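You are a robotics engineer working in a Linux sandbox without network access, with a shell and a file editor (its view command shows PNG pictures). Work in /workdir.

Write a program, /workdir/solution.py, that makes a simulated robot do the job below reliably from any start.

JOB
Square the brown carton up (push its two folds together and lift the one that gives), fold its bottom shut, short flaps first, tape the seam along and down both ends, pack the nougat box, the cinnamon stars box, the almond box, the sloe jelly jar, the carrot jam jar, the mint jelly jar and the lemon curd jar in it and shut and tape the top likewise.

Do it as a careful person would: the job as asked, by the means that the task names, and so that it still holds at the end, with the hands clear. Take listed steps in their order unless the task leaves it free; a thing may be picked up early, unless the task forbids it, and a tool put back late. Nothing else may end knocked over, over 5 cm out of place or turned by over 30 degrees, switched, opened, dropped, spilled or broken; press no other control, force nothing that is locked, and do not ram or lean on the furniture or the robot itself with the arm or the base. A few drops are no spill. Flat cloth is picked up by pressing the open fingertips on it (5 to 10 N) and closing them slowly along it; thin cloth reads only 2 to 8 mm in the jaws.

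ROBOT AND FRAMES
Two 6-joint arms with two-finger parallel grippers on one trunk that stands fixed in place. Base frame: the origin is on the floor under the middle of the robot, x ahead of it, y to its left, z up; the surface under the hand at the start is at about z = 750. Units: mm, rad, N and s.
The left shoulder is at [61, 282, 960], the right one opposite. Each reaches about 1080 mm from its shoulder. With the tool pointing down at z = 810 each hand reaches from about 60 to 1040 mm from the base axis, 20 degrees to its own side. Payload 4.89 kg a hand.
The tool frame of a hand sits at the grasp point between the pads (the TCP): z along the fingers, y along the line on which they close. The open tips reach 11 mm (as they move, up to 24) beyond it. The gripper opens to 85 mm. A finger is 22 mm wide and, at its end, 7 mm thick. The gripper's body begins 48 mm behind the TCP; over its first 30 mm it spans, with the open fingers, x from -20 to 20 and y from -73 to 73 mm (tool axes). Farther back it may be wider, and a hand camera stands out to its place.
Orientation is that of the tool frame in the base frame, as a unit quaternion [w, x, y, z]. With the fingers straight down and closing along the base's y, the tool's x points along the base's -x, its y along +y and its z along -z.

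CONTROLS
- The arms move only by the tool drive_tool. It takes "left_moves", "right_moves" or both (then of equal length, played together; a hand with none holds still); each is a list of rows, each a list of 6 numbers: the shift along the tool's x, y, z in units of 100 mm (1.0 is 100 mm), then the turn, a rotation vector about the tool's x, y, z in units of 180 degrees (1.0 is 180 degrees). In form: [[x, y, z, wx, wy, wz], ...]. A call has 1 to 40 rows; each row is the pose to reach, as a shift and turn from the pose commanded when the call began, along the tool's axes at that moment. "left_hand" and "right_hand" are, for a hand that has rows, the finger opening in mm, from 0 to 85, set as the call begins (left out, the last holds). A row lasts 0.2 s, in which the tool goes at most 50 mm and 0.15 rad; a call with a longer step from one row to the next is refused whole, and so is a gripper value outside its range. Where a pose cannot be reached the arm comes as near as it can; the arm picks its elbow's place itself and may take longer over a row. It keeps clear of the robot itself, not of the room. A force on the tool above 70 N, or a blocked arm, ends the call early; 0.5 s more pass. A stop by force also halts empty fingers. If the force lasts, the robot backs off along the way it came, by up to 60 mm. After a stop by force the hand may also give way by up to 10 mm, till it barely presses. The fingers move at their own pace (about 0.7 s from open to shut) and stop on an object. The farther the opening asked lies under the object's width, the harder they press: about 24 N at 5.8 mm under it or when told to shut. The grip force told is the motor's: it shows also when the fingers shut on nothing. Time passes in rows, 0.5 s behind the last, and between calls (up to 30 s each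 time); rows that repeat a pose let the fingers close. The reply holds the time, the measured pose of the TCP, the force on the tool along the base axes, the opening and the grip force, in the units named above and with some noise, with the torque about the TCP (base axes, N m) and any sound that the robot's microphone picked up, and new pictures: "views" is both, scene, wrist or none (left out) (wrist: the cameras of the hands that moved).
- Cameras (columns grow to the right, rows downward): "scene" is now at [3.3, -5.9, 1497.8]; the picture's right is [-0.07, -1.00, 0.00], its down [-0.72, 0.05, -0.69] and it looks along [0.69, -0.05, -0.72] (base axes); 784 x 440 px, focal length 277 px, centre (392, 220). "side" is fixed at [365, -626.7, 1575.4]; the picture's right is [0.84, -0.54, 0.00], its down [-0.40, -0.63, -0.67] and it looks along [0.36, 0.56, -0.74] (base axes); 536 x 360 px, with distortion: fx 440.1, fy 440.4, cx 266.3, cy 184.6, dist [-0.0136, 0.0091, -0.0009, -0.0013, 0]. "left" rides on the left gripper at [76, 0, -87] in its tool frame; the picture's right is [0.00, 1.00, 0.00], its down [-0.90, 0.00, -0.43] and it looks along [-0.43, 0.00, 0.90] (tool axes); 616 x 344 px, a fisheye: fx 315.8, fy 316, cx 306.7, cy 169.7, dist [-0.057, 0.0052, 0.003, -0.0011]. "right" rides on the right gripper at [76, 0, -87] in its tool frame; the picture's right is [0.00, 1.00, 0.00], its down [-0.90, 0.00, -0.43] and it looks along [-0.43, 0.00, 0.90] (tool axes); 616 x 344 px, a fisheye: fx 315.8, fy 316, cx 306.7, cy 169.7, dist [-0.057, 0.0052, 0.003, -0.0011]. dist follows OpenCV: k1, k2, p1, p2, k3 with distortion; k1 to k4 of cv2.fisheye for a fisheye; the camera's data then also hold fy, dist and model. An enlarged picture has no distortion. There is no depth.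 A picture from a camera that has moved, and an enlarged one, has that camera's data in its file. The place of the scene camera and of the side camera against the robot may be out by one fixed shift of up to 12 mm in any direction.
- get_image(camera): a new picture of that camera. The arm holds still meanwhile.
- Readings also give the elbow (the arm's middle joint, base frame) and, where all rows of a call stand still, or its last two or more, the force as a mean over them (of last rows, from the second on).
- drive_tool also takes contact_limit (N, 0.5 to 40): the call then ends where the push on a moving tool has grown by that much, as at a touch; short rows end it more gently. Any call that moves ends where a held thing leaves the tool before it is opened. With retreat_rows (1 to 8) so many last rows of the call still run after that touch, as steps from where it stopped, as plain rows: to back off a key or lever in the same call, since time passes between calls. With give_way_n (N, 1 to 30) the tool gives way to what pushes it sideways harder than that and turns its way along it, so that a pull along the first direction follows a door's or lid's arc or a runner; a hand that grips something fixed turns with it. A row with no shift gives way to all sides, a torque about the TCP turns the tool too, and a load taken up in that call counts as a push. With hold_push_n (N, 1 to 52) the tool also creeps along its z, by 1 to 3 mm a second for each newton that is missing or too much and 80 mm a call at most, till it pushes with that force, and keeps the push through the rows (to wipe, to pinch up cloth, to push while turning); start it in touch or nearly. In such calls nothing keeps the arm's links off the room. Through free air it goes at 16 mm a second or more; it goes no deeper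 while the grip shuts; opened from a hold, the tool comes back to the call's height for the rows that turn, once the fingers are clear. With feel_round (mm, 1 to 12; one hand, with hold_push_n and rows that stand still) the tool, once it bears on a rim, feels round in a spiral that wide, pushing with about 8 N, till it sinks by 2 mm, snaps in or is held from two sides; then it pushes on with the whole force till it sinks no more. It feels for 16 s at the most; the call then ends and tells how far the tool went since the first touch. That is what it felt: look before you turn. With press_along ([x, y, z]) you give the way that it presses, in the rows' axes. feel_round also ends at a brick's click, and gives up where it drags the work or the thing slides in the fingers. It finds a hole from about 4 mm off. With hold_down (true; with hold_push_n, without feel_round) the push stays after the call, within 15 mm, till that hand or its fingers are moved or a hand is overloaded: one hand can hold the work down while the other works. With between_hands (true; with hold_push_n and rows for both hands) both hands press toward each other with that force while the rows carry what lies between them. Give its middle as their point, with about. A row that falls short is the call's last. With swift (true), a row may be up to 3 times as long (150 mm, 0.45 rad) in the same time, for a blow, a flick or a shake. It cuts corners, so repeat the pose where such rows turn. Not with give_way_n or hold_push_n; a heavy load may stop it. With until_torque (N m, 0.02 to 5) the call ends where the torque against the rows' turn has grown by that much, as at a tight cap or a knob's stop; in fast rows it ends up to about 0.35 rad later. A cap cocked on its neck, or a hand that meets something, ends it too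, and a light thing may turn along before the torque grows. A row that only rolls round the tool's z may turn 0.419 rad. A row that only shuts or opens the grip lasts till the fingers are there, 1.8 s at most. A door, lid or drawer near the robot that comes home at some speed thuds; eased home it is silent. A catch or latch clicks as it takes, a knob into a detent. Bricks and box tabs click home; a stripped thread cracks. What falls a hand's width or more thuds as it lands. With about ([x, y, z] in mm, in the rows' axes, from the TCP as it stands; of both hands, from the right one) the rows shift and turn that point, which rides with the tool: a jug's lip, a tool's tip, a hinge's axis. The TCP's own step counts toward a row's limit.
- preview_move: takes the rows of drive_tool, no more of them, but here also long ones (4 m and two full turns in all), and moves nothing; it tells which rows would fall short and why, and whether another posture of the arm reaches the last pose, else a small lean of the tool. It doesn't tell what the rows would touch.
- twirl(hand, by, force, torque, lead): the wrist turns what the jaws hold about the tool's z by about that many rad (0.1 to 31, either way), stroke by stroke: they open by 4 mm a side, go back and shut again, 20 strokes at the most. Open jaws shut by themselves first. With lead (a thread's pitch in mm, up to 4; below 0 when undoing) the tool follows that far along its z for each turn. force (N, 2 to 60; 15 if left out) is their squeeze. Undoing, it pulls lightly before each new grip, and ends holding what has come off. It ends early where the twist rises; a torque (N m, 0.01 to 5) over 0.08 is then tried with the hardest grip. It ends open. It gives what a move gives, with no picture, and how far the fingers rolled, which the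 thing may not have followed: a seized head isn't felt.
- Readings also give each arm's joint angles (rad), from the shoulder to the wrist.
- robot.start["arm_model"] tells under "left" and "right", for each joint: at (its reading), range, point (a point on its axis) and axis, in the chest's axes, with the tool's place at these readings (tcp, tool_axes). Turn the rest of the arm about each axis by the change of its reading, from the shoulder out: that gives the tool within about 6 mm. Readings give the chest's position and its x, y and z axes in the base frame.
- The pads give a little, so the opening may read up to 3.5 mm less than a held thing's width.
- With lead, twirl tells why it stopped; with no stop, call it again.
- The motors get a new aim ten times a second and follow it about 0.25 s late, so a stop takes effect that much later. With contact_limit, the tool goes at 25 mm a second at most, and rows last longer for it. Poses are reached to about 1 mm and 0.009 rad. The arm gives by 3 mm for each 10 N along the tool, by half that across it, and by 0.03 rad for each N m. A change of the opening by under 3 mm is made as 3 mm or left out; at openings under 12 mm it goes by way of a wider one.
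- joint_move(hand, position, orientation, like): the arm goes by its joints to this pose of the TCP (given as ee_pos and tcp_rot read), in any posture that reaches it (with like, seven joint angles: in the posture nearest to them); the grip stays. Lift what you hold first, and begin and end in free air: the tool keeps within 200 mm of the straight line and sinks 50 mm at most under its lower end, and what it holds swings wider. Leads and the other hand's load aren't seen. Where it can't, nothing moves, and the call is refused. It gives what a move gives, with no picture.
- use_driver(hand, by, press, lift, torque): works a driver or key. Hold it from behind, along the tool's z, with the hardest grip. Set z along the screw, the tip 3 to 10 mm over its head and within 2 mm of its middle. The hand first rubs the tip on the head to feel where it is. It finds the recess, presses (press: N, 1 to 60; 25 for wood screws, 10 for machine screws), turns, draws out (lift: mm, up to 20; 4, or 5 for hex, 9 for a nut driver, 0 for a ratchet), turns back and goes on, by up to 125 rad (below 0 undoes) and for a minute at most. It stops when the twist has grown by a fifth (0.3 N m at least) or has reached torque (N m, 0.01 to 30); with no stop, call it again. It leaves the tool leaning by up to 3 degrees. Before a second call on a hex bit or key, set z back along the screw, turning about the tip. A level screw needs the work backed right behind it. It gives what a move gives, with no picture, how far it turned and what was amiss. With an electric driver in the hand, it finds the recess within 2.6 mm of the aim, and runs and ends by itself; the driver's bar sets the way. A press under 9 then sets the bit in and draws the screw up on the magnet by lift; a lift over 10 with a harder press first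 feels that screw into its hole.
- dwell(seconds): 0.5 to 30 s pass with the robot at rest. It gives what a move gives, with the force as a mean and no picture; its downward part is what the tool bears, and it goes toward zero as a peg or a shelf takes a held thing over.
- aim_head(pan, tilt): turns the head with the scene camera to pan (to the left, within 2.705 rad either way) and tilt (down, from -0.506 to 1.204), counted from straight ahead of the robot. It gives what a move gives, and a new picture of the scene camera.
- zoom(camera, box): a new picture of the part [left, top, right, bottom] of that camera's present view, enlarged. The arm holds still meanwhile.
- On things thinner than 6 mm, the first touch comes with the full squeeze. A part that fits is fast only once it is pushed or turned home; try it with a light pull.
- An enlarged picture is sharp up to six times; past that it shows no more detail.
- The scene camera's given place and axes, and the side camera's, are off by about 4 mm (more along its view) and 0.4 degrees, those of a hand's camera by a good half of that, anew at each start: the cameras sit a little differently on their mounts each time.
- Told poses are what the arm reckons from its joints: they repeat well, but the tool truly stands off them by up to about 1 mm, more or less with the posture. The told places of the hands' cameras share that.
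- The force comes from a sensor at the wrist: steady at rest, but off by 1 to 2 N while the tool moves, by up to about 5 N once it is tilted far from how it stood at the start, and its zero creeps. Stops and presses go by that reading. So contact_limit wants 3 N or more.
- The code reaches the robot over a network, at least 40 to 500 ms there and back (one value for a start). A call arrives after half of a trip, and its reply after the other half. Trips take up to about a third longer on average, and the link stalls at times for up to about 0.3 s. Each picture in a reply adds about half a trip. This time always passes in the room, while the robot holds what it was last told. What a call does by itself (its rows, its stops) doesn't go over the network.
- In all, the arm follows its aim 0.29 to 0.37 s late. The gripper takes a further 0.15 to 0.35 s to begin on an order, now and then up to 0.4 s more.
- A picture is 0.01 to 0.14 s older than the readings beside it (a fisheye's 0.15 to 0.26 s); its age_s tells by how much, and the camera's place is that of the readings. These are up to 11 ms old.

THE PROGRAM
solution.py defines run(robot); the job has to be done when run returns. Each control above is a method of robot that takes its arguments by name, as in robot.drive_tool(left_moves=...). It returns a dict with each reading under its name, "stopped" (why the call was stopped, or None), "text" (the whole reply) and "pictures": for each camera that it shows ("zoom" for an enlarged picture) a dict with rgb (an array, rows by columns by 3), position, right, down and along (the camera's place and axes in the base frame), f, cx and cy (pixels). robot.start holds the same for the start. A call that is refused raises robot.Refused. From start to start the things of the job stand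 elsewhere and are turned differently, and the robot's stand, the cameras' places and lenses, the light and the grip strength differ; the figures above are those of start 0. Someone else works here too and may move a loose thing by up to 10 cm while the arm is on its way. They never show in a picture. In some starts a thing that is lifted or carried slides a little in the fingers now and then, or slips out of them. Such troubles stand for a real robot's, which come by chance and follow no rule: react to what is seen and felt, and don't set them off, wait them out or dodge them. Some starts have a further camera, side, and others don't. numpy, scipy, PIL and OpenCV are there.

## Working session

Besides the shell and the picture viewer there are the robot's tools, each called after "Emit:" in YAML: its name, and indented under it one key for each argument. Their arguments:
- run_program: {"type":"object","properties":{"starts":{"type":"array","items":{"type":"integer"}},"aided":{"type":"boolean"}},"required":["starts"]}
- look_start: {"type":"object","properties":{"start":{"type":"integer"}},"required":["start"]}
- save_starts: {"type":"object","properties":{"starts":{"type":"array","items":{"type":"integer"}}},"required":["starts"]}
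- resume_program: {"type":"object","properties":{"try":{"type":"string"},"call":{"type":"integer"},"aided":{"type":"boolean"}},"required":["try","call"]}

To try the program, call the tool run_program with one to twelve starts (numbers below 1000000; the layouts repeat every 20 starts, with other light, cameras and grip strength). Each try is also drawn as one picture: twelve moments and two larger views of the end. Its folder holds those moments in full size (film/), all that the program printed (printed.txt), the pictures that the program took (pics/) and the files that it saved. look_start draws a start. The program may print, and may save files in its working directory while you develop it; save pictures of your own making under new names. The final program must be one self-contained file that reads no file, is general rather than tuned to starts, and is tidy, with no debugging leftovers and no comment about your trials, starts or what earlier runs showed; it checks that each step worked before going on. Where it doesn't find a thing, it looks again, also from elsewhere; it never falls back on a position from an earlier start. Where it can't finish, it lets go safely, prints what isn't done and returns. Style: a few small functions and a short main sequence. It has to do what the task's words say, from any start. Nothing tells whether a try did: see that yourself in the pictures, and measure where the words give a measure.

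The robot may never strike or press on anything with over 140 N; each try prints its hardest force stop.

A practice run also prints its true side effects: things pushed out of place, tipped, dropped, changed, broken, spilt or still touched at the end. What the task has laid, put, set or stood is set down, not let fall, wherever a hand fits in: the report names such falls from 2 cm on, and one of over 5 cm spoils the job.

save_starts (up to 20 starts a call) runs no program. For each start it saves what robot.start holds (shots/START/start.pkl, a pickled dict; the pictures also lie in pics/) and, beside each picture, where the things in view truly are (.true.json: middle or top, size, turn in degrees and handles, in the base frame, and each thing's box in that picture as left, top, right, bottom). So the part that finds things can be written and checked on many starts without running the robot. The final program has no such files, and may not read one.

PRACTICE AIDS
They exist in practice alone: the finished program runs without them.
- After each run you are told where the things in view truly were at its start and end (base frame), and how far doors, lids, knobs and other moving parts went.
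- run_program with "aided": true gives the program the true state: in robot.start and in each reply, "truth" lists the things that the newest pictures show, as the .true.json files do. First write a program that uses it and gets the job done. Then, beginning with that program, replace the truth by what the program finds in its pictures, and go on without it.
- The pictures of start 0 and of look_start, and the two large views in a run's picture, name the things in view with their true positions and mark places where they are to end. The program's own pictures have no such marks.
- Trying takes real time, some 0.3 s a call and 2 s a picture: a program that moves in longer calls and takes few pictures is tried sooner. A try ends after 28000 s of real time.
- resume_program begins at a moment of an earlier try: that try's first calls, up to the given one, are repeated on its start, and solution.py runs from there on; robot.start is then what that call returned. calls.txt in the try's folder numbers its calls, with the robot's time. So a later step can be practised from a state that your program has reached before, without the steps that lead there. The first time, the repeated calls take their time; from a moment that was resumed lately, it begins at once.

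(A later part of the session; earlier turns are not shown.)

```bash
cd /workdir; cat n/dbg.py; cat n/open.py; cat n/shut.py; cat n/x1.py
```

```text
import time, json
T0 = time.time()
KN = {}
def V(*a): return np.array(a, float)
def truth(r): return {t['name']: t for t in (r['truth']['things'] if isinstance(r['truth'], dict) else r['truth'])}
def show(b, tag=''):
    l = b.reply
    odd = [x[:150] for x in l['text'].split('\n') if not any(x.startswith(k) for k in ('left_', 'right_', 'time', 'chest', 'head', 'left joints', 'right joints'))]
    print(tag, 't=%.1f w=%.0f' % (l['time'], time.time() - T0), *[f"{h[0].upper()} {l[h+'_ee_pos']} F{l[h+'_ft_force']} w{l[h+'_gripper_width']} |" for h in HANDS], odd or '')
def st(b, tag='', cam='scene'):
    show(b, tag)
    if 'FAKE' in globals(): return
    T = truth(b.robot.get_image(camera=cam)); KN.update(T); s = ''
    for n, t in T.items():
        if n.startswith('brown carton'):
            m = ''.join(w[0] for w in n.split()[2:]) if 'wall' in n or 'flap' in n else n[6:]
            if 'back' in n: m = 'K' + m[1:]
            if 'now' in t: s += f" {m}={t['now']:.0f}" if abs(t['now']) > 1.5 else ''
            else: s += f" {m}{[int(x) for x in t.get('centre', t.get('top'))]} y{t['yaw']:.0f} t{t.get('tilt', '')}"
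        elif 'tape' in n: s += f" {n}{[int(x) for x in t['centre']]} y{t.get('yaw')} t{t.get('tilt')}"
    print('    ', s)
def project(c, P):
    P = np.atleast_2d(np.array(P, float)) - np.array(c['position'])
    x, y, z = P @ np.array(c['right']), P @ np.array(c['down']), P @ np.array(c['along'])
    if c.get('model') == 'fisheye':
        r = np.hypot(x, y) + 1e-9; t = np.arctan2(r, z); k = c['dist']
        s = t * (1 + k[0] * t**2 + k[1] * t**4 + k[2] * t**6 + k[3] * t**8) / r
        u, v = x * s, y * s
    else: u, v = x / z, y / z
    return np.c_[c['cx'] + c['f'] * u, c['cy'] + c.get('fy', c['f']) * v]
def snap(b, cam, P, half=170):
    c = b.robot.start['pictures'].get(cam) or b.robot.get_image(camera=cam)['pictures'][cam]
    H, W = c['rgb'].shape[:2]
    u, v = project(c, P[:3])[0]; r = half * c['f'] / np.linalg.norm(np.array(P[:3]) - c['position']) * 1.2; rv = r * H / W
    try: b.robot.zoom(camera=cam, box=[int(max(0, u - r)), int(max(0, v - rv)), int(min(W, u + r)), int(min(H, v + rv))])
    except Exception as e: print('zoom failed', e)
def offset(robot): return V(*truth(robot.start)['brown carton inside']['top']) - V(613, 137, 838)
def standing(b, guess, z):
    if 'FAKE' in globals(): return shift(guess[0, 3], guess[1, 3], z)
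    t = KN['brown carton']; a = t['yaw']; psi = (a + 90) % 180 - 90
    c = (V(*t['centre']) + V(*KN['brown carton back wall']['centre'])) / 2
    print('standing', c, psi)
    return shift(c[0], c[1], z) @ turn('z', psi)
def looking(eye, at):
    "tool pose whose camera is at eye and looks at at"
    a = V(*at) - eye; a /= np.linalg.norm(a); d = V(0, 0, -1); d -= a * (a @ d); d /= np.linalg.norm(d)
    P = shift(*eye); P[:3, :3] = np.array([np.cross(d, a), d, a]).T
    return P @ turn('z', -90) @ turn('y', 25.5) @ shift(-76, 0, 87)
# ---------------------------------------------------------------- squaring up

def square_up(arms, flat):
    """Push the two folds together and lift the right one. flat: the right fold's middle on the board."""
    def left_crease(angle):
        return 145 * cos(min(angle, 55))

    def lifter(angle, squeeze, crease):
        lean = np.interp(angle, [8, 25, 50, 90, 115], [0, 15, 25, 38, 45])
        y = crease - 145 * cos(angle) - 2 * sin(angle) + squeeze
        z = 4 + 145 * sin(angle) + (2 if angle > 60 else 0)
        return flat @ shift(-20, y, z) @ turn('x', -lean) @ turn('z', 90) @ DOWN @ shift(11, 0, -14)

    def stop(angle, squeeze):
        lean = np.interp(angle, [55, 90], [0, 25])
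        z = 22 * sin(lean) - 2
        y = left_crease(angle) + 210 + (4 * sin(angle) if angle < 70 else (4 - z * cos(angle)) / sin(angle))
        return flat @ shift(-20, y - squeeze, 4 + z) @ turn('x', -lean) @ turn('z', -90) @ DOWN @ shift(11, 0, -24)

    def at_fold(squeeze):
        return flat @ shift(-20, squeeze - 11, 26) @ turn('z', 90) @ DOWN

    heights = (130, 55, 25, 8, 2, 0)
    arms.move([shift(z=z) @ stop(2, -4) for z in heights] + [stop(2, s) for s in (0, 4, 8, 11, 11)],
              [shift(z=z) @ at_fold(-4) for z in heights] + [at_fold(s) for s in (0, 4, 8, 11, 11)],
              grip={'left': 0, 'right': 0})
    show(arms, 'pressed')
    angles = [3.7, 4.3, 5, 6, 7, 8, 10, 12, 14, 17, 21, 25, 30, *np.linspace(36, 92, 11), 92]
    squeezes = np.interp(angles, [0, 6, 14, 30], [11, 10, 5, 0])
    arms.move([stop(a, s) for a, s in zip(angles, squeezes)],
              [lifter(a, s, left_crease(a)) for a, s in zip(angles, squeezes)])
    arms.move(right=[lifter(a, -2 * i, left_crease(92)) for i, a in enumerate(range(85, 30, -7))])
    arms.move(arms.moved('left', -20, 30, 90), arms.moved('right', -20, -20, 80))


def stand_up(arms, tube, angle, spot):
    """Take the lying tube by its short bottom flaps, crease it square and stand it bottom up on spot."""
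    def pinch(hand, frame, angle, rise=0):
        side = SIDE[hand]
        along = {'left': 2, 'right': -14}[hand] + rise
        return (frame @ shift(-103, 105 * side) @ turn('x', 90 - angle) @ shift(0, 2 * side, along)
                @ turn('y', -PITCH) @ DOWN)

    def both(steps):
        return [[pinch(hand, frame, angle) for frame, angle in steps] for hand in HANDS]

    def approach(hand, start):
        return [start] + [pinch(hand, tube @ shift(-back), angle, rise) for back, rise in
                          ((42, 25), (40, 10), (40, 10), (26, 6), (12, 2), (0, 0))]

    left, right = (pinch(hand, tube, angle) for hand in HANDS)
    arms.move(approach('left', shift(left[0, 3] - 60, left[1, 3] + 70, 930) @ turn('z', -45) @ turn('y', -30) @ DOWN),
              approach('right', shift(right[0, 3] - 55, right[1, 3] - 50, 930) @ turn('y', -25) @ turn('z', 45) @ DOWN),
              grip={'left': 44, 'right': 44})
    arms.move([left] * 3, [right] * 3, grip={'left': 0, 'right': 0})
    show(arms, 'pinched')
    place = shift(spot[0, 3] - 30, spot[1, 3], 883)
    above = shift(z=28) @ place
    steps = [(blend(tube, above, min(1, k / 8)) @ turn('y', 7.5 * max(0, k - 2)), angle + (90 - angle) * k / 14)
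             for k in range(1, 15)]
    steps += [(above @ turn('z', (90 - a) / 2) @ turn('y', 90), a) for a in [OVER] * 7 + [90]]
    steps += [(shift(z=z) @ place @ turn('y', 90), 90) for z in (18, 12)]
    arms.move(*both(steps))
    arms.move(*both([(shift(z=z) @ place @ turn('y', 90), 90) for z in (8, 4, 0, -3)]), contact_limit=4)
    st(arms, 'down')
    arms.move(right=[arms.aim['right']] * 2, grip={'right': 44})
    held = inv(place) @ arms.aim['left']
    swing = [blend(place, shift(*spot[:2, 3], 883), min(1, k / 6)) @ turn('z', 90 * k / 11) @ held for k in range(1, 12)]
    clear = arms.moved('right', -20, -40, 90)
    wait = shift(spot[0, 3] + 60, spot[1, 3] - 190, 1070) @ turn('x', 20) @ turn('z', 90) @ DOWN
    arms.move([arms.aim['left']] + swing, [clear] + [blend(clear, wait, k / 11) for k in range(1, 12)])
    arms.move([arms.aim['left']] * 2, grip={'left': 50})
    arms.move([arms.moved('left', 0, 20, 60), arms.moved('left', -20, 110, 80)])


OVER, PITCH = 135, 45
# ---------------------------------------------------------------- folding and taping
# top: the middle of the face to be shut, x along the seam and away from the robot.

def on_flap(angle, radius, gap):
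    """Inward and upward from a hinge to a point beside a flap that is folded by angle."""
    return radius * sin(angle) - gap * cos(angle), radius * cos(angle) + gap * sin(angle)


def fold_short_flaps(arms, top):
    """Fold both short flaps; the open right hand ends holding the two down."""
    def far(angle, radius, gap=0):
        inward, up = on_flap(angle, radius, 2 + gap)
        across = np.interp(angle, [30, 70], [0, -33])
        return top @ shift(64.5 - inward, across, up - 4.5) @ turn('x', 8) @ turn('z', 90) @ DOWN @ tip(85)

    def near(angle, radius, gap=0):
        inward, up = on_flap(angle, radius, 2 + gap + 11 * abs(cos(angle + 35)))
        return top @ shift(inward - 107, 5, up - 6) @ turn('y', -35) @ DOWN @ tip()

    angles = (0, 15, 30, 45, 58, 70, 82, 92, 99, 99)
    arms.move([near(0, 110, 20), near(0, 75, 20), near(0, 50, 20), near(0, 48, 8)]
              + [near(min(98, 1.12 * a), 48) for a in angles],
              [far(0, 110, 22), far(0, 80, 22), far(0, 58, 22), far(0, 58, 8)]
              + [far(a, np.interp(a, [45, 90], [58, 64])) for a in angles], grip={'left': 0, 'right': 85})


def fold_long_flaps(arms, top):
    """Crease the long flaps one after the other; let go, they keep the short ones down."""
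    def edge(hand, out, up):
        side = SIDE[hand]
        return top @ shift(0, out * side, up) @ turn('x', -45 * side) @ turn('z', -90 * side) @ DOWN @ tip()

    arc = ((105, 98), (98, 83), (85, 77), (73, 74), (63, 70), (53, 64), (44, 56), (37, 45), (32, 32), (29, 19), (28, 10))
    lifted = top @ shift(-95, 5, 98) @ turn('y', -35) @ DOWN @ tip()
    arms.move([lifted] + [edge('left', *p) for p in arc + ((28, 5), (28, 0), (28, 0))])
    arms.press_down('left', 20)
    st(arms, 'long 1')
    arms.move(right=[arms.moved('right', z=50), arms.moved('right', z=105)])
    arms.move(right=[edge('right', *p) for p in arc + ((28, 5), (28, 5))], grip={'right': 0})
    st(arms, 'long 2')
    arms.move(*([edge(hand, *p) for p in ((45, 30), (70, 55), (110, 110))] for hand in HANDS))


def hold_seam(arms, top):
    """The left hand's two fingertips press both long flaps down near the robot's end."""
    def at(up):
        return top @ shift(-60, 0, up + 7) @ turn('y', -40) @ DOWN @ tip(56)

    arms.move([at(z) for z in (85, 45, 32, 22, 12, 4, -2, -4, -4)], grip={'left': 56})
    arms.press_down('left', 20)


def hold_side(arms, top):
    """The left hand moves out of the gun's way and presses beside the tape."""
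    def at(up):
        return top @ shift(45, 48, up + 7) @ turn('x', -40) @ turn('z', -90) @ DOWN @ tip()

    arms.move([top @ shift(-25, 10, 40) @ inv(top) @ arms.aim['left'],
               top @ shift(-60, 110, 50) @ turn('z', -45) @ turn('y', -40) @ DOWN @ tip(),
               top @ shift(0, 30, 40) @ inv(top) @ at(0)])
    arms.move([at(z) for z in (15, 5, 0, -4, -4)], grip={'left': 0})
    arms.press_down('left', 20)


BETA = 35
GUN_GRASP = shift(-215, 33.3, 2) @ turn('y', -BETA) @ DOWN


def take_gun(arms, gun):
    """gun: the roller's middle, x away from the handle."""
    grasp = gun @ GUN_GRASP
    arms.move(right=[shift(-20, 0, 190) @ grasp, grasp @ shift(z=-70)], grip={'right': 50})
    arms.sync('right')
    arms.move(right=[grasp @ shift(z=-back) for back in (45, 22, 8, 0)])
    arms.move(right=[grasp] * 3, grip={'right': 0})
    arms.move(right=shift(0, -40, 180) @ grasp, step=40)


def roller(top, u, w, lean):
    """The hand's pose for the roller's middle at (u, w), the handle lean degrees above the seam."""
    return top @ shift(u, 0, w) @ turn('y', lean) @ turn('x', 90) @ GUN_GRASP
def push(arms, top, poses, way, newtons):
    d = top[:3, :3] @ V(*way); d /= np.linalg.norm(d)
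    arms.move(right=poses, hold_push_n=newtons, press_along=[float(x) for x in arms.aim['right'][:3, :3].T @ d])
    e = arms.pose('right')[:3, 3] - arms.aim['right'][:3, 3]
    show(arms, '   crept %s' % e.round(1))
    arms.aim['right'][:3, 3] += d * (e @ d + 0.22 * newtons)
    return shift(*(d * (e @ d + 0.22 * newtons))) @ top

def stroke(arms, top, mode):
    c = top[:3, 3]
    G = lambda u, w, a: roller(top, u, w, a)
    arms.move(right=[shift(0, -90, 0) @ G(130, 60, 60), G(140, 10, 75), G(138, -58, 87), G(138, -58, 87)]); show(arms, 'ready')
    arms.move(right=[G(u, -58, 87) for u in (128, 120, 114, 110, 110, 110)]); st(arms, 'wall')
    arms.move(right=[G(110, w, 87) for w in (-52, -44, -36, -28, -20, -12, -6)]); show(arms, 'wall top'); snap(arms, 'side', c + V(60, 0, 0))
    if mode == 0:
        arms.move(right=[G(*p) for p in ((111, 0, 85), (111, 5, 82), (109, 8.5, 78), (104, 9, 73), (97, 8, 68), (88, 7.5, 64), (78, 7, 62), (66, 7, 62), (54, 7, 62), (44, 7, 62), (44, 7, 62))])
    else:
        arms.move(right=[G(*p) for p in ((111, 0, 87), (111, 5, 87), (109, 9, 87), (104, 10.5, 87))]); show(arms, 'corner')
        t2 = push(arms, top, [G(u, 10.5, 87) for u in (104, 98, 90, 82, 74, 66, 58, 50, 44, 44)], (0, 0, -1), 12)
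    st(arms, 'top'); snap(arms, 'side', c + V(30, 0, 0))
    hold_side(arms, top); st(arms, 'side'); snap(arms, 'scene', c)
    if mode == 0:
        arms.move(right=[G(u, np.interp(a, [35, 62], [2, 7]), a) for u, a in zip(np.linspace(34, -100, 12), np.linspace(60, 35, 12))]); show(arms, 'near edge'); snap(arms, 'side', c)
        arms.move(right=[G(u, w, 35) for u, w in ((-107, 4), (-113, 5), (-118, 5), (-122, 2), (-123, -4), (-122, -10), (-119, -16), (-117, -24), (-116, -34), (-116, -44), (-116, -52), (-116, -58), (-116, -58))])
    else:
        t2 = push(arms, top, [roller(t2, u, 10.5, a) for u, a in zip(np.linspace(34, -100, 12), np.linspace(84, 35, 12))], (0, 0, -1), 10); show(arms, 'near edge'); snap(arms, 'side', c)
        arms.move(right=[G(u, w, 35) for u, w in ((-107, 4), (-113, 5), (-118, 5), (-122, 2), (-123, -4), (-122, -10))]); show(arms, 'round')
        push(arms, top, [G(-121, w, 35) for w in (-12, -14, -18, -24, -34, -44, -52, -58, -58)], (1, 0, 0), 8)
    st(arms, 'tail'); snap(arms, 'side', c)
    arms.move(right=[G(-116 - max(0, a - 46) * .45, -58, a) for a in (41, 47, 53, 59, 65, 65)]); show(arms, 'tilt'); snap(arms, 'side', c)
    arms.move(right=G(-165, -58, 60), step=10); st(arms, 'away'); snap(arms, 'side', c)
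    arms.move(arms.moved('left', 0, 120, 120), shift(0, -150, 0) @ G(-110, 90, 70)); st(arms, 'off')
    snap(arms, 'side', c); snap(arms, 'scene', c)

def run(robot):
    o = offset(robot); o[2] = 0; job(Arms(robot), o)
def job(arms, o):
    O = shift(*o)
    try:
        square_up(arms, O @ shift(655, -113, 762)); st(arms, 'rel')
        a = 36 if 'FAKE' in globals() else KN['brown carton left wall']['now']
        ins = V(613, 79, 0) + o if 'FAKE' in globals() else KN['brown carton inside']['top']
        spot = shift(max(605 + o[0], 530), 45 + o[1], 762)
        stand_up(arms, shift(ins[0] + 42, ins[1] - 72.5 * cos(a), 766 + 72.5 * sin(a)), a, spot); st(arms, 'yawed')
        if 'FAKE' not in globals() and KN['brown carton']['centre'][2] < 870: return
        top = standing(arms, spot, 933)
        fold_short_flaps(arms, top); st(arms, 'shorts')
        top = standing(arms, spot, 933)
        fold_long_flaps(arms, top); st(arms, 'creased')
        top = standing(arms, spot, 933)
        hold_seam(arms, top); st(arms, 'held')
        take_gun(arms, O @ shift(802, -247, 791) @ turn('z', 3)); st(arms, 'gun')
        top = standing(arms, spot, 933)
        if 'FAKE' not in globals() and min(KN['brown carton %s bottom flap' % k]['now'] for k in ('front', 'back')) < 80: return
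        stroke(arms, top, int(o[0] > -30))
        c = top[:3, 3]
        arms.move(looking(c + V(170, 200, 110), c + V(20, 0, -60)), grip={'left': 85}); st(arms, 'far', 'left')
    except Failed as e:
        st(arms, 'FAILED ' + str(e)); snap(arms, 'side', V(600, 0, 880), 250)
```

```bash
cd /workdir; ls runs/021_start14 runs/021_start14/pics v start0/pics; cat runs/021_start14/printed.txt | cut -c1-330 | tail -32
```

```text
runs/021_start14:
calls.txt
film
film.png
pics
printed.txt
solution.py

runs/021_start14/pics:
000_left.json
000_left.png
000_right.json
000_right.png
000_scene.json
000_scene.png
000_side.json
000_side.png
007_scene.json
007_scene.png
014_scene.json
014_scene.png
020_scene.json
020_scene.png
023_scene.json
023_scene.png
027_scene.json
027_scene.png
031_scene.json
031_scene.png
033_scene.json
033_scene.png
037_scene.json
037_scene.png
043_scene.json
043_scene.png
047_scene.json
047_scene.png
049_zoom.json
049_zoom.png
053_scene.json
053_scene.png
054_zoom.json
054_zoom.png
056_scene.json
056_scene.png
057_zoom.json
057_zoom.png

start0/pics:
000_left.json
000_left.png
000_right.json
000_right.png
000_scene.json
000_scene.png
000_side.json
000_side.png

v:
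a.png
all.png
b.png
      carton[648, 44, 764] y-91 t0 carton inside[606, 45, 838] y-91 t lw=34 red tape gun[651, -240, 791] y3.0 t0 rw=34 Kw=146
pinched t=22.7 w=179 L [544.6, 89.9, 810.2] F[0.4, -1.1, 1.4] w3.4 | R [545.5, -109.4, 797.9] F[-1.1, 3.4, 1.3] w3.4 | 
down t=32.7 w=271 L [571.6, 117.0, 997.8] F[0.3, -0.4, -0.1] w3.4 | R [555.6, -97.0, 998.1] F[1.6, -1.0, 2.6] w3.4 | ["stopped in row 2 (left hand): the force on the tool changed by as much as was asked; the commanded pose now lies on the row's line, as far along as th"]
      carton[492, 10, 883] y-90 t90 carton inside[567, 10, 926] y-90 t lw=90 rw=90 Kw=90
yawed t=43.9 w=356 L [470.5, 122.7, 1078.3] F[-0.2, -1.2, -0.1] w50.2 | R [658.9, -179.9, 1069.9] F[-0.6, 1.6, 0.0] w44.1 | 
      carton[597, -52, 883] y8 t90 carton inside[587, 22, 926] y8 t lw=82 Kw=98 red tape gun[651, -240, 791] y3.0 t0
standing [596.5  22.5 883. ] 8.0
shorts t=50.4 w=388 L [524.1, 17.1, 951.2] F[-0.5, -1.3, 3.5] w0.0 | R [602.1, -11.5, 934.2] F[-0.3, 1.1, 4.8] w85.1 | 
      carton[598, -68, 883] y-6 t90 carton inside[605, 6, 926] y-6 t lbf=97 rbf=97 lw=92 Kw=88 rw=92
standing [602.   6. 883.] -6.0
long 1 t=58.0 w=444 L [606.2, 51.5, 957.0] F[-0.4, 0.4, 17.7] w0.0 | R [601.7, -12.8, 932.4] F[-0.9, -2.3, 2.0] w85.1 | 
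      carton[598, -66, 883] y-6 t90 carton inside[605, 8, 926] y-6 t Kbf=90 rbf=99 lbf=98 Kw=88 rw=92 lw=92
long 2 t=64.0 w=488 L [606.7, 50.0, 957.2] F[-2.0, -2.9, 18.0] w0.0 | R [597.0, -37.3, 958.8] F[0.0, 6.2, 8.4] w0.0 | 
      carton[598, -67, 883] y-5 t90 carton inside[605, 7, 926] y-5 t Kbf=90 fbf=88 Kw=88 lbf=90 rbf=90 rw=92 lw=92
creased t=65.9 w=503 L [614.2, 132.5, 1060.2] F[-0.2, -1.0, -0.8] w0.0 | R [588.4, -120.3, 1060.3] F[-0.8, 3.6, 1.1] w0.0 | 
      carton[596, -66, 883] y-5 t90 carton inside[602, 8, 926] y-5 t fbf=44 Kbf=50 Kw=90 rbf=87 lbf=87 rw=90 lw=90
standing [602.   8. 883.] -5.0
held t=73.7 w=549 L [529.8, 14.0, 953.8] F[1.9, 0.3, 16.9] w58.1 | R [588.2, -120.2, 1060.7] F[-0.6, 3.1, 1.2] w0.0 | 
      carton[596, -67, 883] y-5 t90 carton inside[602, 7, 926] y-5 t lbf=90 lw=90 Kbf=90 fbf=90 Kw=90 rbf=90
gun t=83.0 w=615 L [529.7, 13.8, 953.8] F[1.5, -0.2, 16.7] w58.1 | R [579.7, -300.4, 971.7] F[-2.9, 0.3, -6.6] w22.0 | 
      carton[596, -68, 883] y-5 t90 carton inside[602, 6, 926] y-5 t lbf=90 lw=90 Kbf=90 fbf=90 red tape gun[652, -279, 961] y3.0 t9 Kw=90 rbf=90
standing [602.    6.5 883. ] -5.0
ready t=88.0 w=659 L [529.7, 14.2, 953.8] F[1.9, -0.7, 16.8] w58.1 | R [761.7, -9.8, 1091.4] F[-1.7, 3.2, -2.3] w22.0 | 
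wall t=90.1 w=674 L [529.5, 14.2, 953.8] F[1.1, -0.3, 16.7] w58.1 | R [735.2, -7.7, 1092.4] F[3.7, 4.2, -2.8] w22.0 | 
      carton[596, -67, 883] y-5 t90 carton inside[602, 7, 926] y-5 t lbf=90 lw=90 Kbf=90 fbf=90 red tape gun[760, 1, 1021] y55.0 t99 Kw=90 rbf=90
wall top t=92.5 w=695 L [529.4, 14.3, 953.7] F[0.7, 0.0, 16.7] w58.5 | R [734.9, -8.1, 1143.7] F[2.6, 3.5, -2.6] w22.0 | 
corner t=94.3 w=712 L [529.3, 14.3, 953.7] F[1.0, -0.2, 16.8] w58.5 | R [727.9, -7.3, 1160.2] F[-0.3, 3.1, -0.4] w22.0 | 
   crept [ 2.8 -1.9 -4.9] t=97.1 w=736 L [529.0, 14.1, 953.7] F[0.1, -0.3, 17.1] w58.5 | R [670.4, -3.1, 1155.0] F[6.4, 3.6, 3.3] w31.2 | ['heard: rip']
top t=97.1 w=736 L [529.0, 14.1, 953.7] F[0.1, -0.3, 17.1] w58.5 | R [670.4, -3.1, 1155.0] F[6.4, 3.6, 3.3] w31.2 | ['heard: rip']
      carton[595, -68, 883] y-4 t90 carton inside[601, 6, 926] y-4 t lbf=90 lw=90 Kbf=90 fbf=90 red tape gun[713, 1, 1090] y7.0 t90 Kw=90 rbf=90
FAILED stopped in row 4 (left hand): the held thing left the tool; the commanded pose is now the measured one t=98.9 w=753 L [511.8, 44.9, 988.5] F[0.2, -1.0, 1.1] w55.5 | R [668.5, -2.0, 1150.7] F[-0.6, 4.1, -2.6] w22.0 | ['heard: rip', 'stopped in row 4 (left hand): the held thing left the tool; the commanded pose is now the m
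      carton[519, -34, 883] y-7 t90 carton inside[527, 40, 926] y-7 t Kbf=53 fbf=56 lbf=87 red tape gun[689, 1, 1074] y58.0 t94 rbf=87 Kw=90 lw=90
```

View /workdir/runs/021_start14/pics/049_zoom.png

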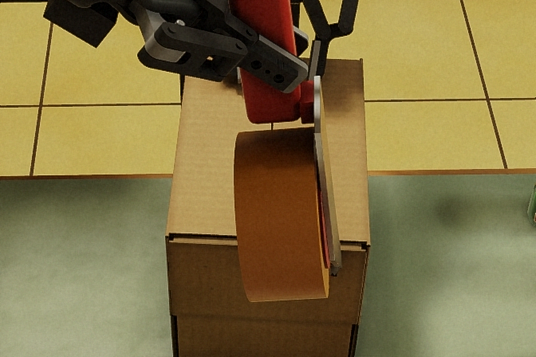

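View /workdir/start0/pics/000_right.png

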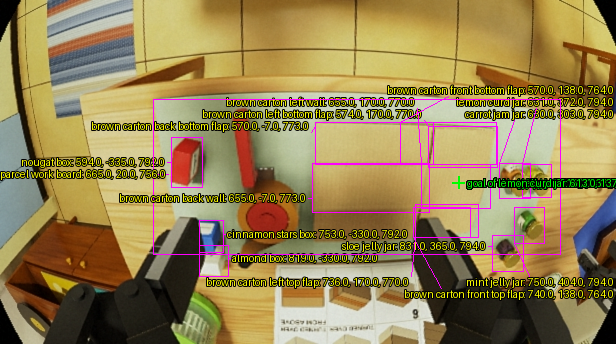

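```bash
cd /workdir; ls shots/0 shots/0/pics pics 2>/dev/null | head -60; python3 -c "
import json,glob
f=sorted(glob.glob('shots/0/**/*scene*.true.json',recursive=True))[0]
for t in json.load(open(f)) if isinstance(json.load(open(f)),list) else json.load(open(f))['things']: print(t)
" | cut -c1-300
```

```text
pics:

shots/0:
pics
start.pkl

shots/0/pics:
000_left.json
000_left.png
000_left.true.json
000_right.json
000_right.png
000_right.true.json
000_scene.json
000_scene.png
000_scene.true.json
000_side.json
000_side.png
000_side.true.json
{'name': 'nougat box', 'centre': [594.0, -335.0, 792.0], 'size': [62.0, 34.0, 60.0], 'yaw': 165.0, 'tilt': 0, 'foot_top_z': [762.0, 822.0], 'box': [471, 222, 485, 249]}
{'name': 'brown carton inside', 'top': [613.0, 137.0, 838.0], 'size': [198.0, 133.0], 'yaw': -90.0}
{'name': 'cinnamon stars box', 'centre': [753.0, -330.0, 792.0], 'size': [62.0, 34.0, 60.0], 'yaw': -90.0, 'tilt': 0, 'foot_top_z': [762.0, 822.0], 'box': [454, 195, 475, 213]}
{'name': 'almond box', 'centre': [819.0, -330.0, 792.0], 'size': [62.0, 34.0, 60.0], 'yaw': -90.0, 'tilt': 0, 'foot_top_z': [762.0, 822.0], 'box': [450, 183, 470, 201]}
{'name': 'sloe jelly jar', 'centre': [831.0, 365.0, 794.0], 'size': [50.0, 49.0, 64.0], 'yaw': 56.0, 'tilt': 0, 'foot_top_z': [762.0, 826.0], 'box': [272, 186, 289, 206]}
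{'name': 'carrot jam jar', 'centre': [630.0, 303.0, 794.0], 'size': [50.0, 49.0, 64.0], 'yaw': -90.0, 'tilt': 0, 'foot_top_z': [762.0, 826.0], 'box': [277, 224, 297, 247]}
{'name': 'mint jelly jar', 'centre': [750.0, 404.0, 794.0], 'size': [50.0, 49.0, 64.0], 'yaw': 24.0, 'tilt': 0, 'foot_top_z': [762.0, 826.0], 'box': [255, 201, 275, 222]}
{'name': 'lemon curd jar', 'centre': [631.0, 372.0, 794.0], 'size': [50.0, 49.0, 64.0], 'yaw': -166.0, 'tilt': 0, 'foot_top_z': [762.0, 826.0], 'box': [255, 225, 276, 247]}
{'name': 'brown carton left bottom flap', 'centre': [574.0, 170.0, 770.0], 'handles': [[545.0, 147.0, 771.0]], 'moves': 'turns', 'axis': [0.0, -1.0, 0.03], 'pivot': [611.0, 170.0, 770.0], 'now': 0.2, 'shut_open': [90.0, 0.0], 'box': [304, 241, 349, 262]}
{'name': 'brown carton left wall', 'centre': [655.0, 170.0, 770.0], 'moves': 'turns', 'axis': [-1.0, 0.0, 0.0], 'pivot': [655.0, 98.0, 771.0], 'now': 2.0, 'shut_open': [90.0, 0.0], 'box': [306, 222, 350, 244]}
{'name': 'brown carton front bottom flap', 'centre': [570.0, 138.0, 764.0], 'handles': [[541.0, 172.0, 764.0]], 'moves': 'turns', 'axis': [0.0, 1.0, 0.0], 'pivot': [607.0, 138.0, 764.0], 'now': -0.1, 'shut_open': [90.0, 0.0], 'box': [304, 244, 368, 264]}
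{'name': 'brown carton left top flap', 'centre': [736.0, 170.0, 770.0], 'handles': [[765.0, 170.0, 770.0]], 'moves': 'turns', 'axis': [0.0, 1.0, -0.03], 'pivot': [699.0, 170.0, 770.0], 'now': 0.2, 'shut_open': [90.0, 0.0], 'box': [311, 208, 350, 225]}
{'name': 'brown carton front top flap', 'centre': [740.0, 138.0, 764.0], 'handles': [[769.0, 138.0, 764.0]], 'moves': 'turns', 'axis': [0.0, -1.0, 0.0], 'pivot': [703.0, 138.0, 764.0], 'now': -0.1, 'shut_open': [90.0, 0.0]}
{'name': 'parcel work board', 'centre': [665.0, 20.0, 756.0], 'size': [840.0, 360.0, 12.0], 'yaw': -90.0, 'tilt': 0, 'foot_top_z': [750.0, 762.0], 'box': [235, 193, 504, 282]}
{'name': 'brown carton back bottom flap', 'centre': [570.0, -7.0, 773.0], 'handles': [[541.0, -41.0, 773.0]], 'moves': 'turns', 'axis': [0.0, -1.0, 0.0], 'pivot': [607.0, -7.0, 773.0], 'now': 0.2, 'shut_open': [90.0, 0.0], 'box': [349, 239, 413, 260]}
{'name': 'brown carton back wall', 'centre': [655.0, -7.0, 773.0], 'moves': 'turns', 'axis': [-1.0, 0.0, 0.0], 'pivot': [655.0, -112.0, 771.0], 'now': 178.0, 'shut_open': [90.0, 0.0], 'box': [349, 219, 412, 243]}
```

```bash
cd /workdir; for r in 002_start0 003_start0 004_start0 017_start4 018_start14 019_start14 020_start14; do echo $r; ls runs/$r/pics | grep png | tr '\n' ' '; echo; done; cat mont.py; cat fake.py; cat n/pv.py; cat clr.py
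```

```text
002_start0
000_left.png 000_right.png 000_scene.png 000_side.png 002_zoom.png 003_zoom.png 004_zoom.png 005_zoom.png 008_right.png 009_zoom.png 010_zoom.png 011_zoom.png 012_zoom.png 015_right.png 016_zoom.png 017_zoom.png 018_right.png 
003_start0
000_left.png 000_right.png 000_scene.png 000_side.png 002_right.png 003_zoom.png 006_right.png 007_zoom.png 009_right.png 010_zoom.png 014_right.png 015_zoom.png 018_right.png 019_zoom.png 023_right.png 024_zoom.png 026_right.png 027_zoom.png 031_zoom.png 032_scene.png 033_zoom.png 
004_start0
000_left.png 000_right.png 000_scene.png 000_side.png 011_scene.png 012_side.png 014_scene.png 016_scene.png 018_scene.png 020_scene.png 022_scene.png 024_scene.png 026_scene.png 028_scene.png 029_side.png 031_scene.png 034_scene.png 
017_start4
040_scene.png 041_scene.png 047_scene.png 056_scene.png 061_scene.png 066_scene.png 067_side.png 068_zoom.png 070_scene.png 073_scene.png 075_side.png 076_zoom.png 079_scene.png 082_scene.png 083_side.png 084_zoom.png 086_scene.png 087_side.png 088_zoom.png 089_scene.png 090_zoom.png 
018_start14
000_left.png 000_right.png 000_scene.png 000_side.png 006_scene.png 013_scene.png 014_zoom.png 
019_start14
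000_left.png 000_right.png 000_scene.png 000_side.png 007_scene.png 014_scene.png 021_scene.png 024_scene.png 025_zoom.png 
020_start14
000_left.png 000_right.png 000_scene.png 000_side.png 
import sys,cv2,numpy as np,glob,os
out,cols,W=sys.argv[1],int(sys.argv[2]),int(sys.argv[3])
ims=[]
for f in sys.argv[4:]:
    im=cv2.imread(f);h,w=im.shape[:2]
    im=cv2.resize(im,(W,int(h*W/w)),interpolation=cv2.INTER_AREA if W<w else cv2.INTER_CUBIC)
    cv2.putText(im,os.path.basename(f)[:-4],(3,14),0,0.5,(0,0,255),1)
    ims.append(im)
rows=[]
for i in range(0,len(ims),cols):
    r=ims[i:i+cols];H=max(x.shape[0] for x in r)
    r=[np.pad(x,((0,H-x.shape[0]),(0,0),(0,0))) for x in r]+[np.zeros((H,W,3),np.uint8)]*(cols-len(r))
    rows.append(np.hstack(r))
cv2.imwrite(out,np.vstack(rows))
"kinematic dry run of solution.py: checks row limits, reach and clearances, no physics"
import sys,pickle,json,runpy
exec(open('/workdir/off.py').read())
class Refused(Exception): pass
class Fake:
    Refused=Refused
    def __init__(s,n):
        s.start=pickle.load(open(f'/workdir/shots/{n}/start.pkl','rb'));T={}
        for c in('scene','left','right','side'):
            for t in json.load(open(f'/workdir/shots/{n}/pics/000_{c}.true.json'))['things']: T[t['name']]=t
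        s.T=T;s.o=o=V(*T['brown carton inside']['top'])-V(613,137,838)
        s.start['truth']=list(T.values());s.arm=ARM
        s.q={h:Arm(s.start,h).at.copy() for h in s.arm};s.P={h:(np.array(s.start[h+'_ee_pos']),q2R(s.start[h+'_tcp_rot'])) for h in s.arm}
        s.t=0;s.n=0;s.w={h:85 for h in s.arm};s.hook=None;s.verbose=False
        s.obs={k:(V(*t['centre']),V(*t['size'])/2*(V(.9,.9,1) if 'jar' in k else 1),t['yaw']) for k,t in T.items() if 'jar' in k or 'box' in k}
        s.obs.update(board=(V(665,20,756)+o,V(180,420,6),0),leaflet=(V(955,20,880)+o,V(60,210,135),0),leaffoot=(V(955,20,790)+o,V(97,210,40),0),table=(V(855,20,735)+o,V(400,900,15),0),trunk=(V(50,0,770),V(110,520,30),0),mast=(V(-10,0,1200),V(25,25,400),0),roll=(V(695,-191,791)+o,V(50,50,29),0))
    def reply(s):
        r=dict(s.start);r['time']=s.t;s.n+=1
        for h in s.arm:
            r[h+'_ee_pos']=s.P[h][0].round(1).tolist();r[h+'_tcp_rot']=R2q(s.P[h][1]);r[h+'_gripper_width']=s.w[h]
            q=s.q[h];r[h+'_joint angles']=[q[0],q[1],0,*q[2:]]
        if s.hook: s.hook(s,r)
        return r
    def drive_tool(s,**k):
        P0=dict(s.P);n=len(k.get('left_moves') or k['right_moves']);assert n<=40;bad={};near={};T=0
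        lim=3 if k.get('swift') else 1
        for i in range(n):
            dt=.2
            for h in s.arm:
                if h+'_moves' not in k: continue
                assert len(k[h+'_moves'])==n
                m=np.array(k[h+'_moves'][i]);p=P0[h][0]+P0[h][1]@m[:3]*100;R=P0[h][1]@Rot.from_rotvec(m[3:]*np.pi).as_matrix()
                w=Rot.from_matrix(s.P[h][1].T@R).as_rotvec();d=np.linalg.norm(p-s.P[h][0])
                if 'contact_limit' in k: dt=max(dt,d/25)
                if d>50*lim or (np.linalg.norm(w)>.15*lim and not(np.hypot(*w[:2])<1e-3 and abs(w[2])<.419)): print('  !! ROW TOO LONG call',s.n+1,h,i,d,np.linalg.norm(w))
                s.P[h]=(p,R);q0=s.q[h];(q,ok),=s.arm[h].track([(p,R)],q0);s.q[h]=q
                if not ok or abs(np.sin(q[4]))<.25 or q[2]<.45 or q[2]>2.8 or abs(q[5])>2.93 or np.abs(q-q0).max()>.6: bad[h]=(i,bool(ok),q)
                w1=k.get(h+'_hand',s.w[h]);s.w[h]+=np.clip(w1-s.w[h],-25,25)*(i>0)
            T+=dt
            L={h:np.vstack([body(h,s.q[h])[:-7],hand(*s.P[h],s.w[h])]) for h in s.arm}
            G={'arms':gap(L['left'],L['right'])-4}
            for h in L:
                for nm,ob in s.obs.items(): G[h[0]+'-'+nm]=boxgap(L[h][7:],*ob)+(6 if nm=='board' else 0)
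            for nm,g in G.items():
                if g<8 and g<near.get(nm,(99,))[0]: near[nm]=(round(g),i)
        for h in s.arm: s.w[h]=k.get(h+'_hand',s.w[h])
        if bad: print('  !! REACH call',s.n+1,bad)
        if near: print('  !! near call',s.n+1,near)
        s.t+=T+.8;return s.reply()
    def __getattr__(s,name):
        def f(**k): s.t+=k.get('seconds',.5);return s.reply()
        return f
if __name__=='__main__':
    F=Fake(int(sys.argv[1]))
    if len(sys.argv)>2: exec(sys.argv[2])
    runpy.run_path('/workdir/solution.py',{'FAKE':F})['run'](F);print('time',F.t,'calls',F.n)
class Plan(Arms):
    "records rows instead of driving"
    def __init__(s, robot):
        super().__init__(robot); s.log = []; s.n = 0
    def drive(s, rows, **o):
        s.n += 1; m = len(next(iter(rows.values())))
        for i in range(m):
            for h in rows: s.aim[h] = rows[h][i].copy()
            s.log.append((s.n, i, dict(s.aim), i == m - 1))
        return False
    def sync(s, *h): pass
    def press_down(s, *a): pass
    def pose(s, h): return s.aim[h] if hasattr(s, 'aim') else super().pose(h)
def dist(a, b): return np.linalg.norm((a - b)[:3, 3]), np.linalg.norm(rotvec(a, b))
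def preview(robot, log, tag):
    home = Arms(robot).aim; keep = []
    for e in log:
        if not keep or max(max(d[0] / 45, d[1] / .3) for d in (dist(keep[-1][2][h], e[2][h]) for h in HANDS)) > (.2 if e[3] else 1): keep.append(e)
    while keep:
        cur = home; L = {h: np.zeros(2) for h in HANDS}; n = 0
        for e in keep[:40]:
            for h in HANDS: L[h] += dist(cur[h], e[2][h])
            if max(max(v[0] / 3900, v[1] / 12.3) for v in L.values()) > 1: break
            cur = e[2]; n += 1
        part = keep[:n]; keep = keep[n:]
        r = robot.preview_move(**{h + '_moves': [[*map(float, (inv(home[h]) @ e[2][h])[:3, 3] / 100), *map(float, rotvec(home[h], e[2][h]) / np.pi)] for e in part] for h in HANDS})
        t = [x for x in r['text'].split('\n') if not any(x.startswith(k) for k in ('left_', 'right_', 'time', 'chest', 'head', 'left joints', 'right joints'))]
        print(tag, 'calls', part[0][:2], part[-1][:2], t)
        import re
        for k in sorted({int(k) for k in re.findall(r'row (\d+)', ' '.join(t))})[:6]:
            print('     row', k, part[k - 1][:2], *[part[k - 1][2][h][:3, 3].round() for h in HANDS])
def run(robot):
    global FAKE, st, show, snap
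    FAKE = 1; st = show = snap = lambda *a, **k: 0
    for o in OFFS:
        p = Plan(robot); job(p, V(*o, 0)); preview(robot, p.log, o)
OFFS = [(-50, -50), (-100, -50), (50, -50), (0, 0), (-100, 100), (-55, -112)]
"clearance of the hand spheres to carton panels along recorded rows"
import numpy as np
exec(open('/workdir/n/lib.py').read())
def panels(frame,angle=90,bot=(0,0,0,0),top=(0,0,0,0)):
    "frame: tube centre, x toward the top end, y along the long walls. order: left short, right short, upper long, lower long"
    out={}
    W={'ls':shift(0,105,0)@turn('x',90-angle)@turn('x',-90),'rs':shift(0,-105,0)@turn('x',90-angle)@turn('x',90),
       'ul':shift(0,-72.5*cos(angle),72.5*sin(angle)),'ll':shift(0,72.5*cos(angle),-72.5*sin(angle))@turn('x',180)}
    for i,(k,P) in enumerate(W.items()):
        P=frame@P@shift(z=2);hw,hl=(72.5,44) if 's' in k else (105,48)
        out[k]=(P,np.array([hl,hw,2]))
        out[k+'B']=(P@shift(-hl)@turn('y',-bot[i])@shift(-37),np.array([37,hw-1,2]))
        out[k+'T']=(P@shift(hl)@turn('y',top[i])@shift(37),np.array([37,hw-1,2]))
    return out
def handpts(w):
    "surface points of the gripper, tool frame"
    e=13*(w/85)**2;y=w/2;P=[]
    def box(x0,x1,y0,y1,z0,z1,n=3): P.extend((a,b,c) for a in np.linspace(x0,x1,n) for b in np.linspace(y0,y1,n) for c in np.linspace(z0,z1,n+1))
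    for s in(1,-1):
        for z,t in((24,7),(14,9),(0,11),(-13,14)): box(-11,11,s*y,s*(y+t),z-e,z-e,3)
        a=np.array([y+28,-30-e*.3]);b=np.array([62+13*w/85,-63-27*w/85])
        for f in np.linspace(0,1,6): q=a+(b-a)*f;box(-14,14,s*(q[0]-12),s*q[0],q[1],q[1],3)
        box(-12,12,s*(y+5),s*(y+21),-21-e*.6,-21-e*.6)
    box(-19,19,-40,40,-100,-48,4)
    P.extend((39*np.cos(t),39*np.sin(t),z) for t in np.arange(0,6.28,.4) for z in range(-200,-100,14))
    box(-58,-31,-14,14,-126,-85)
    C=turn('y',-25.5)
    P.extend((shift(76,0,-87)@C@[a,b,c,1])[:3] for a in(-14,0,14) for b in(-17,0,17) for c in(0,-14,-28))
    return np.unique(np.array(P,float).round(1),axis=0)
def clear(pose,w,PN):
    H=handpts(w);X=np.c_[H,np.ones(len(H))]@pose.T;best=(1e9,)
    for k,(P,half) in PN.items():
        d=np.abs((X@inv(P).T)[:,:3])-half;d=np.linalg.norm(np.maximum(d,0),axis=1)+np.minimum(d.max(1),0)
        i=d.argmin()
        if d[i]<best[0]: best=(round(float(d[i]),1),k,H[i].tolist())
    return best
```

```bash
cd /workdir; python3 mont.py v/a.png 3 520 runs/002_start0/pics/0{02,03,04,05,09,10,11,12,16,17}_zoom.png; python3 mont.py v/b.png 3 520 runs/003_start0/pics/0{03,07,10,15,19,24,27,31,33}_zoom.png
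```

```text
(no output)
```

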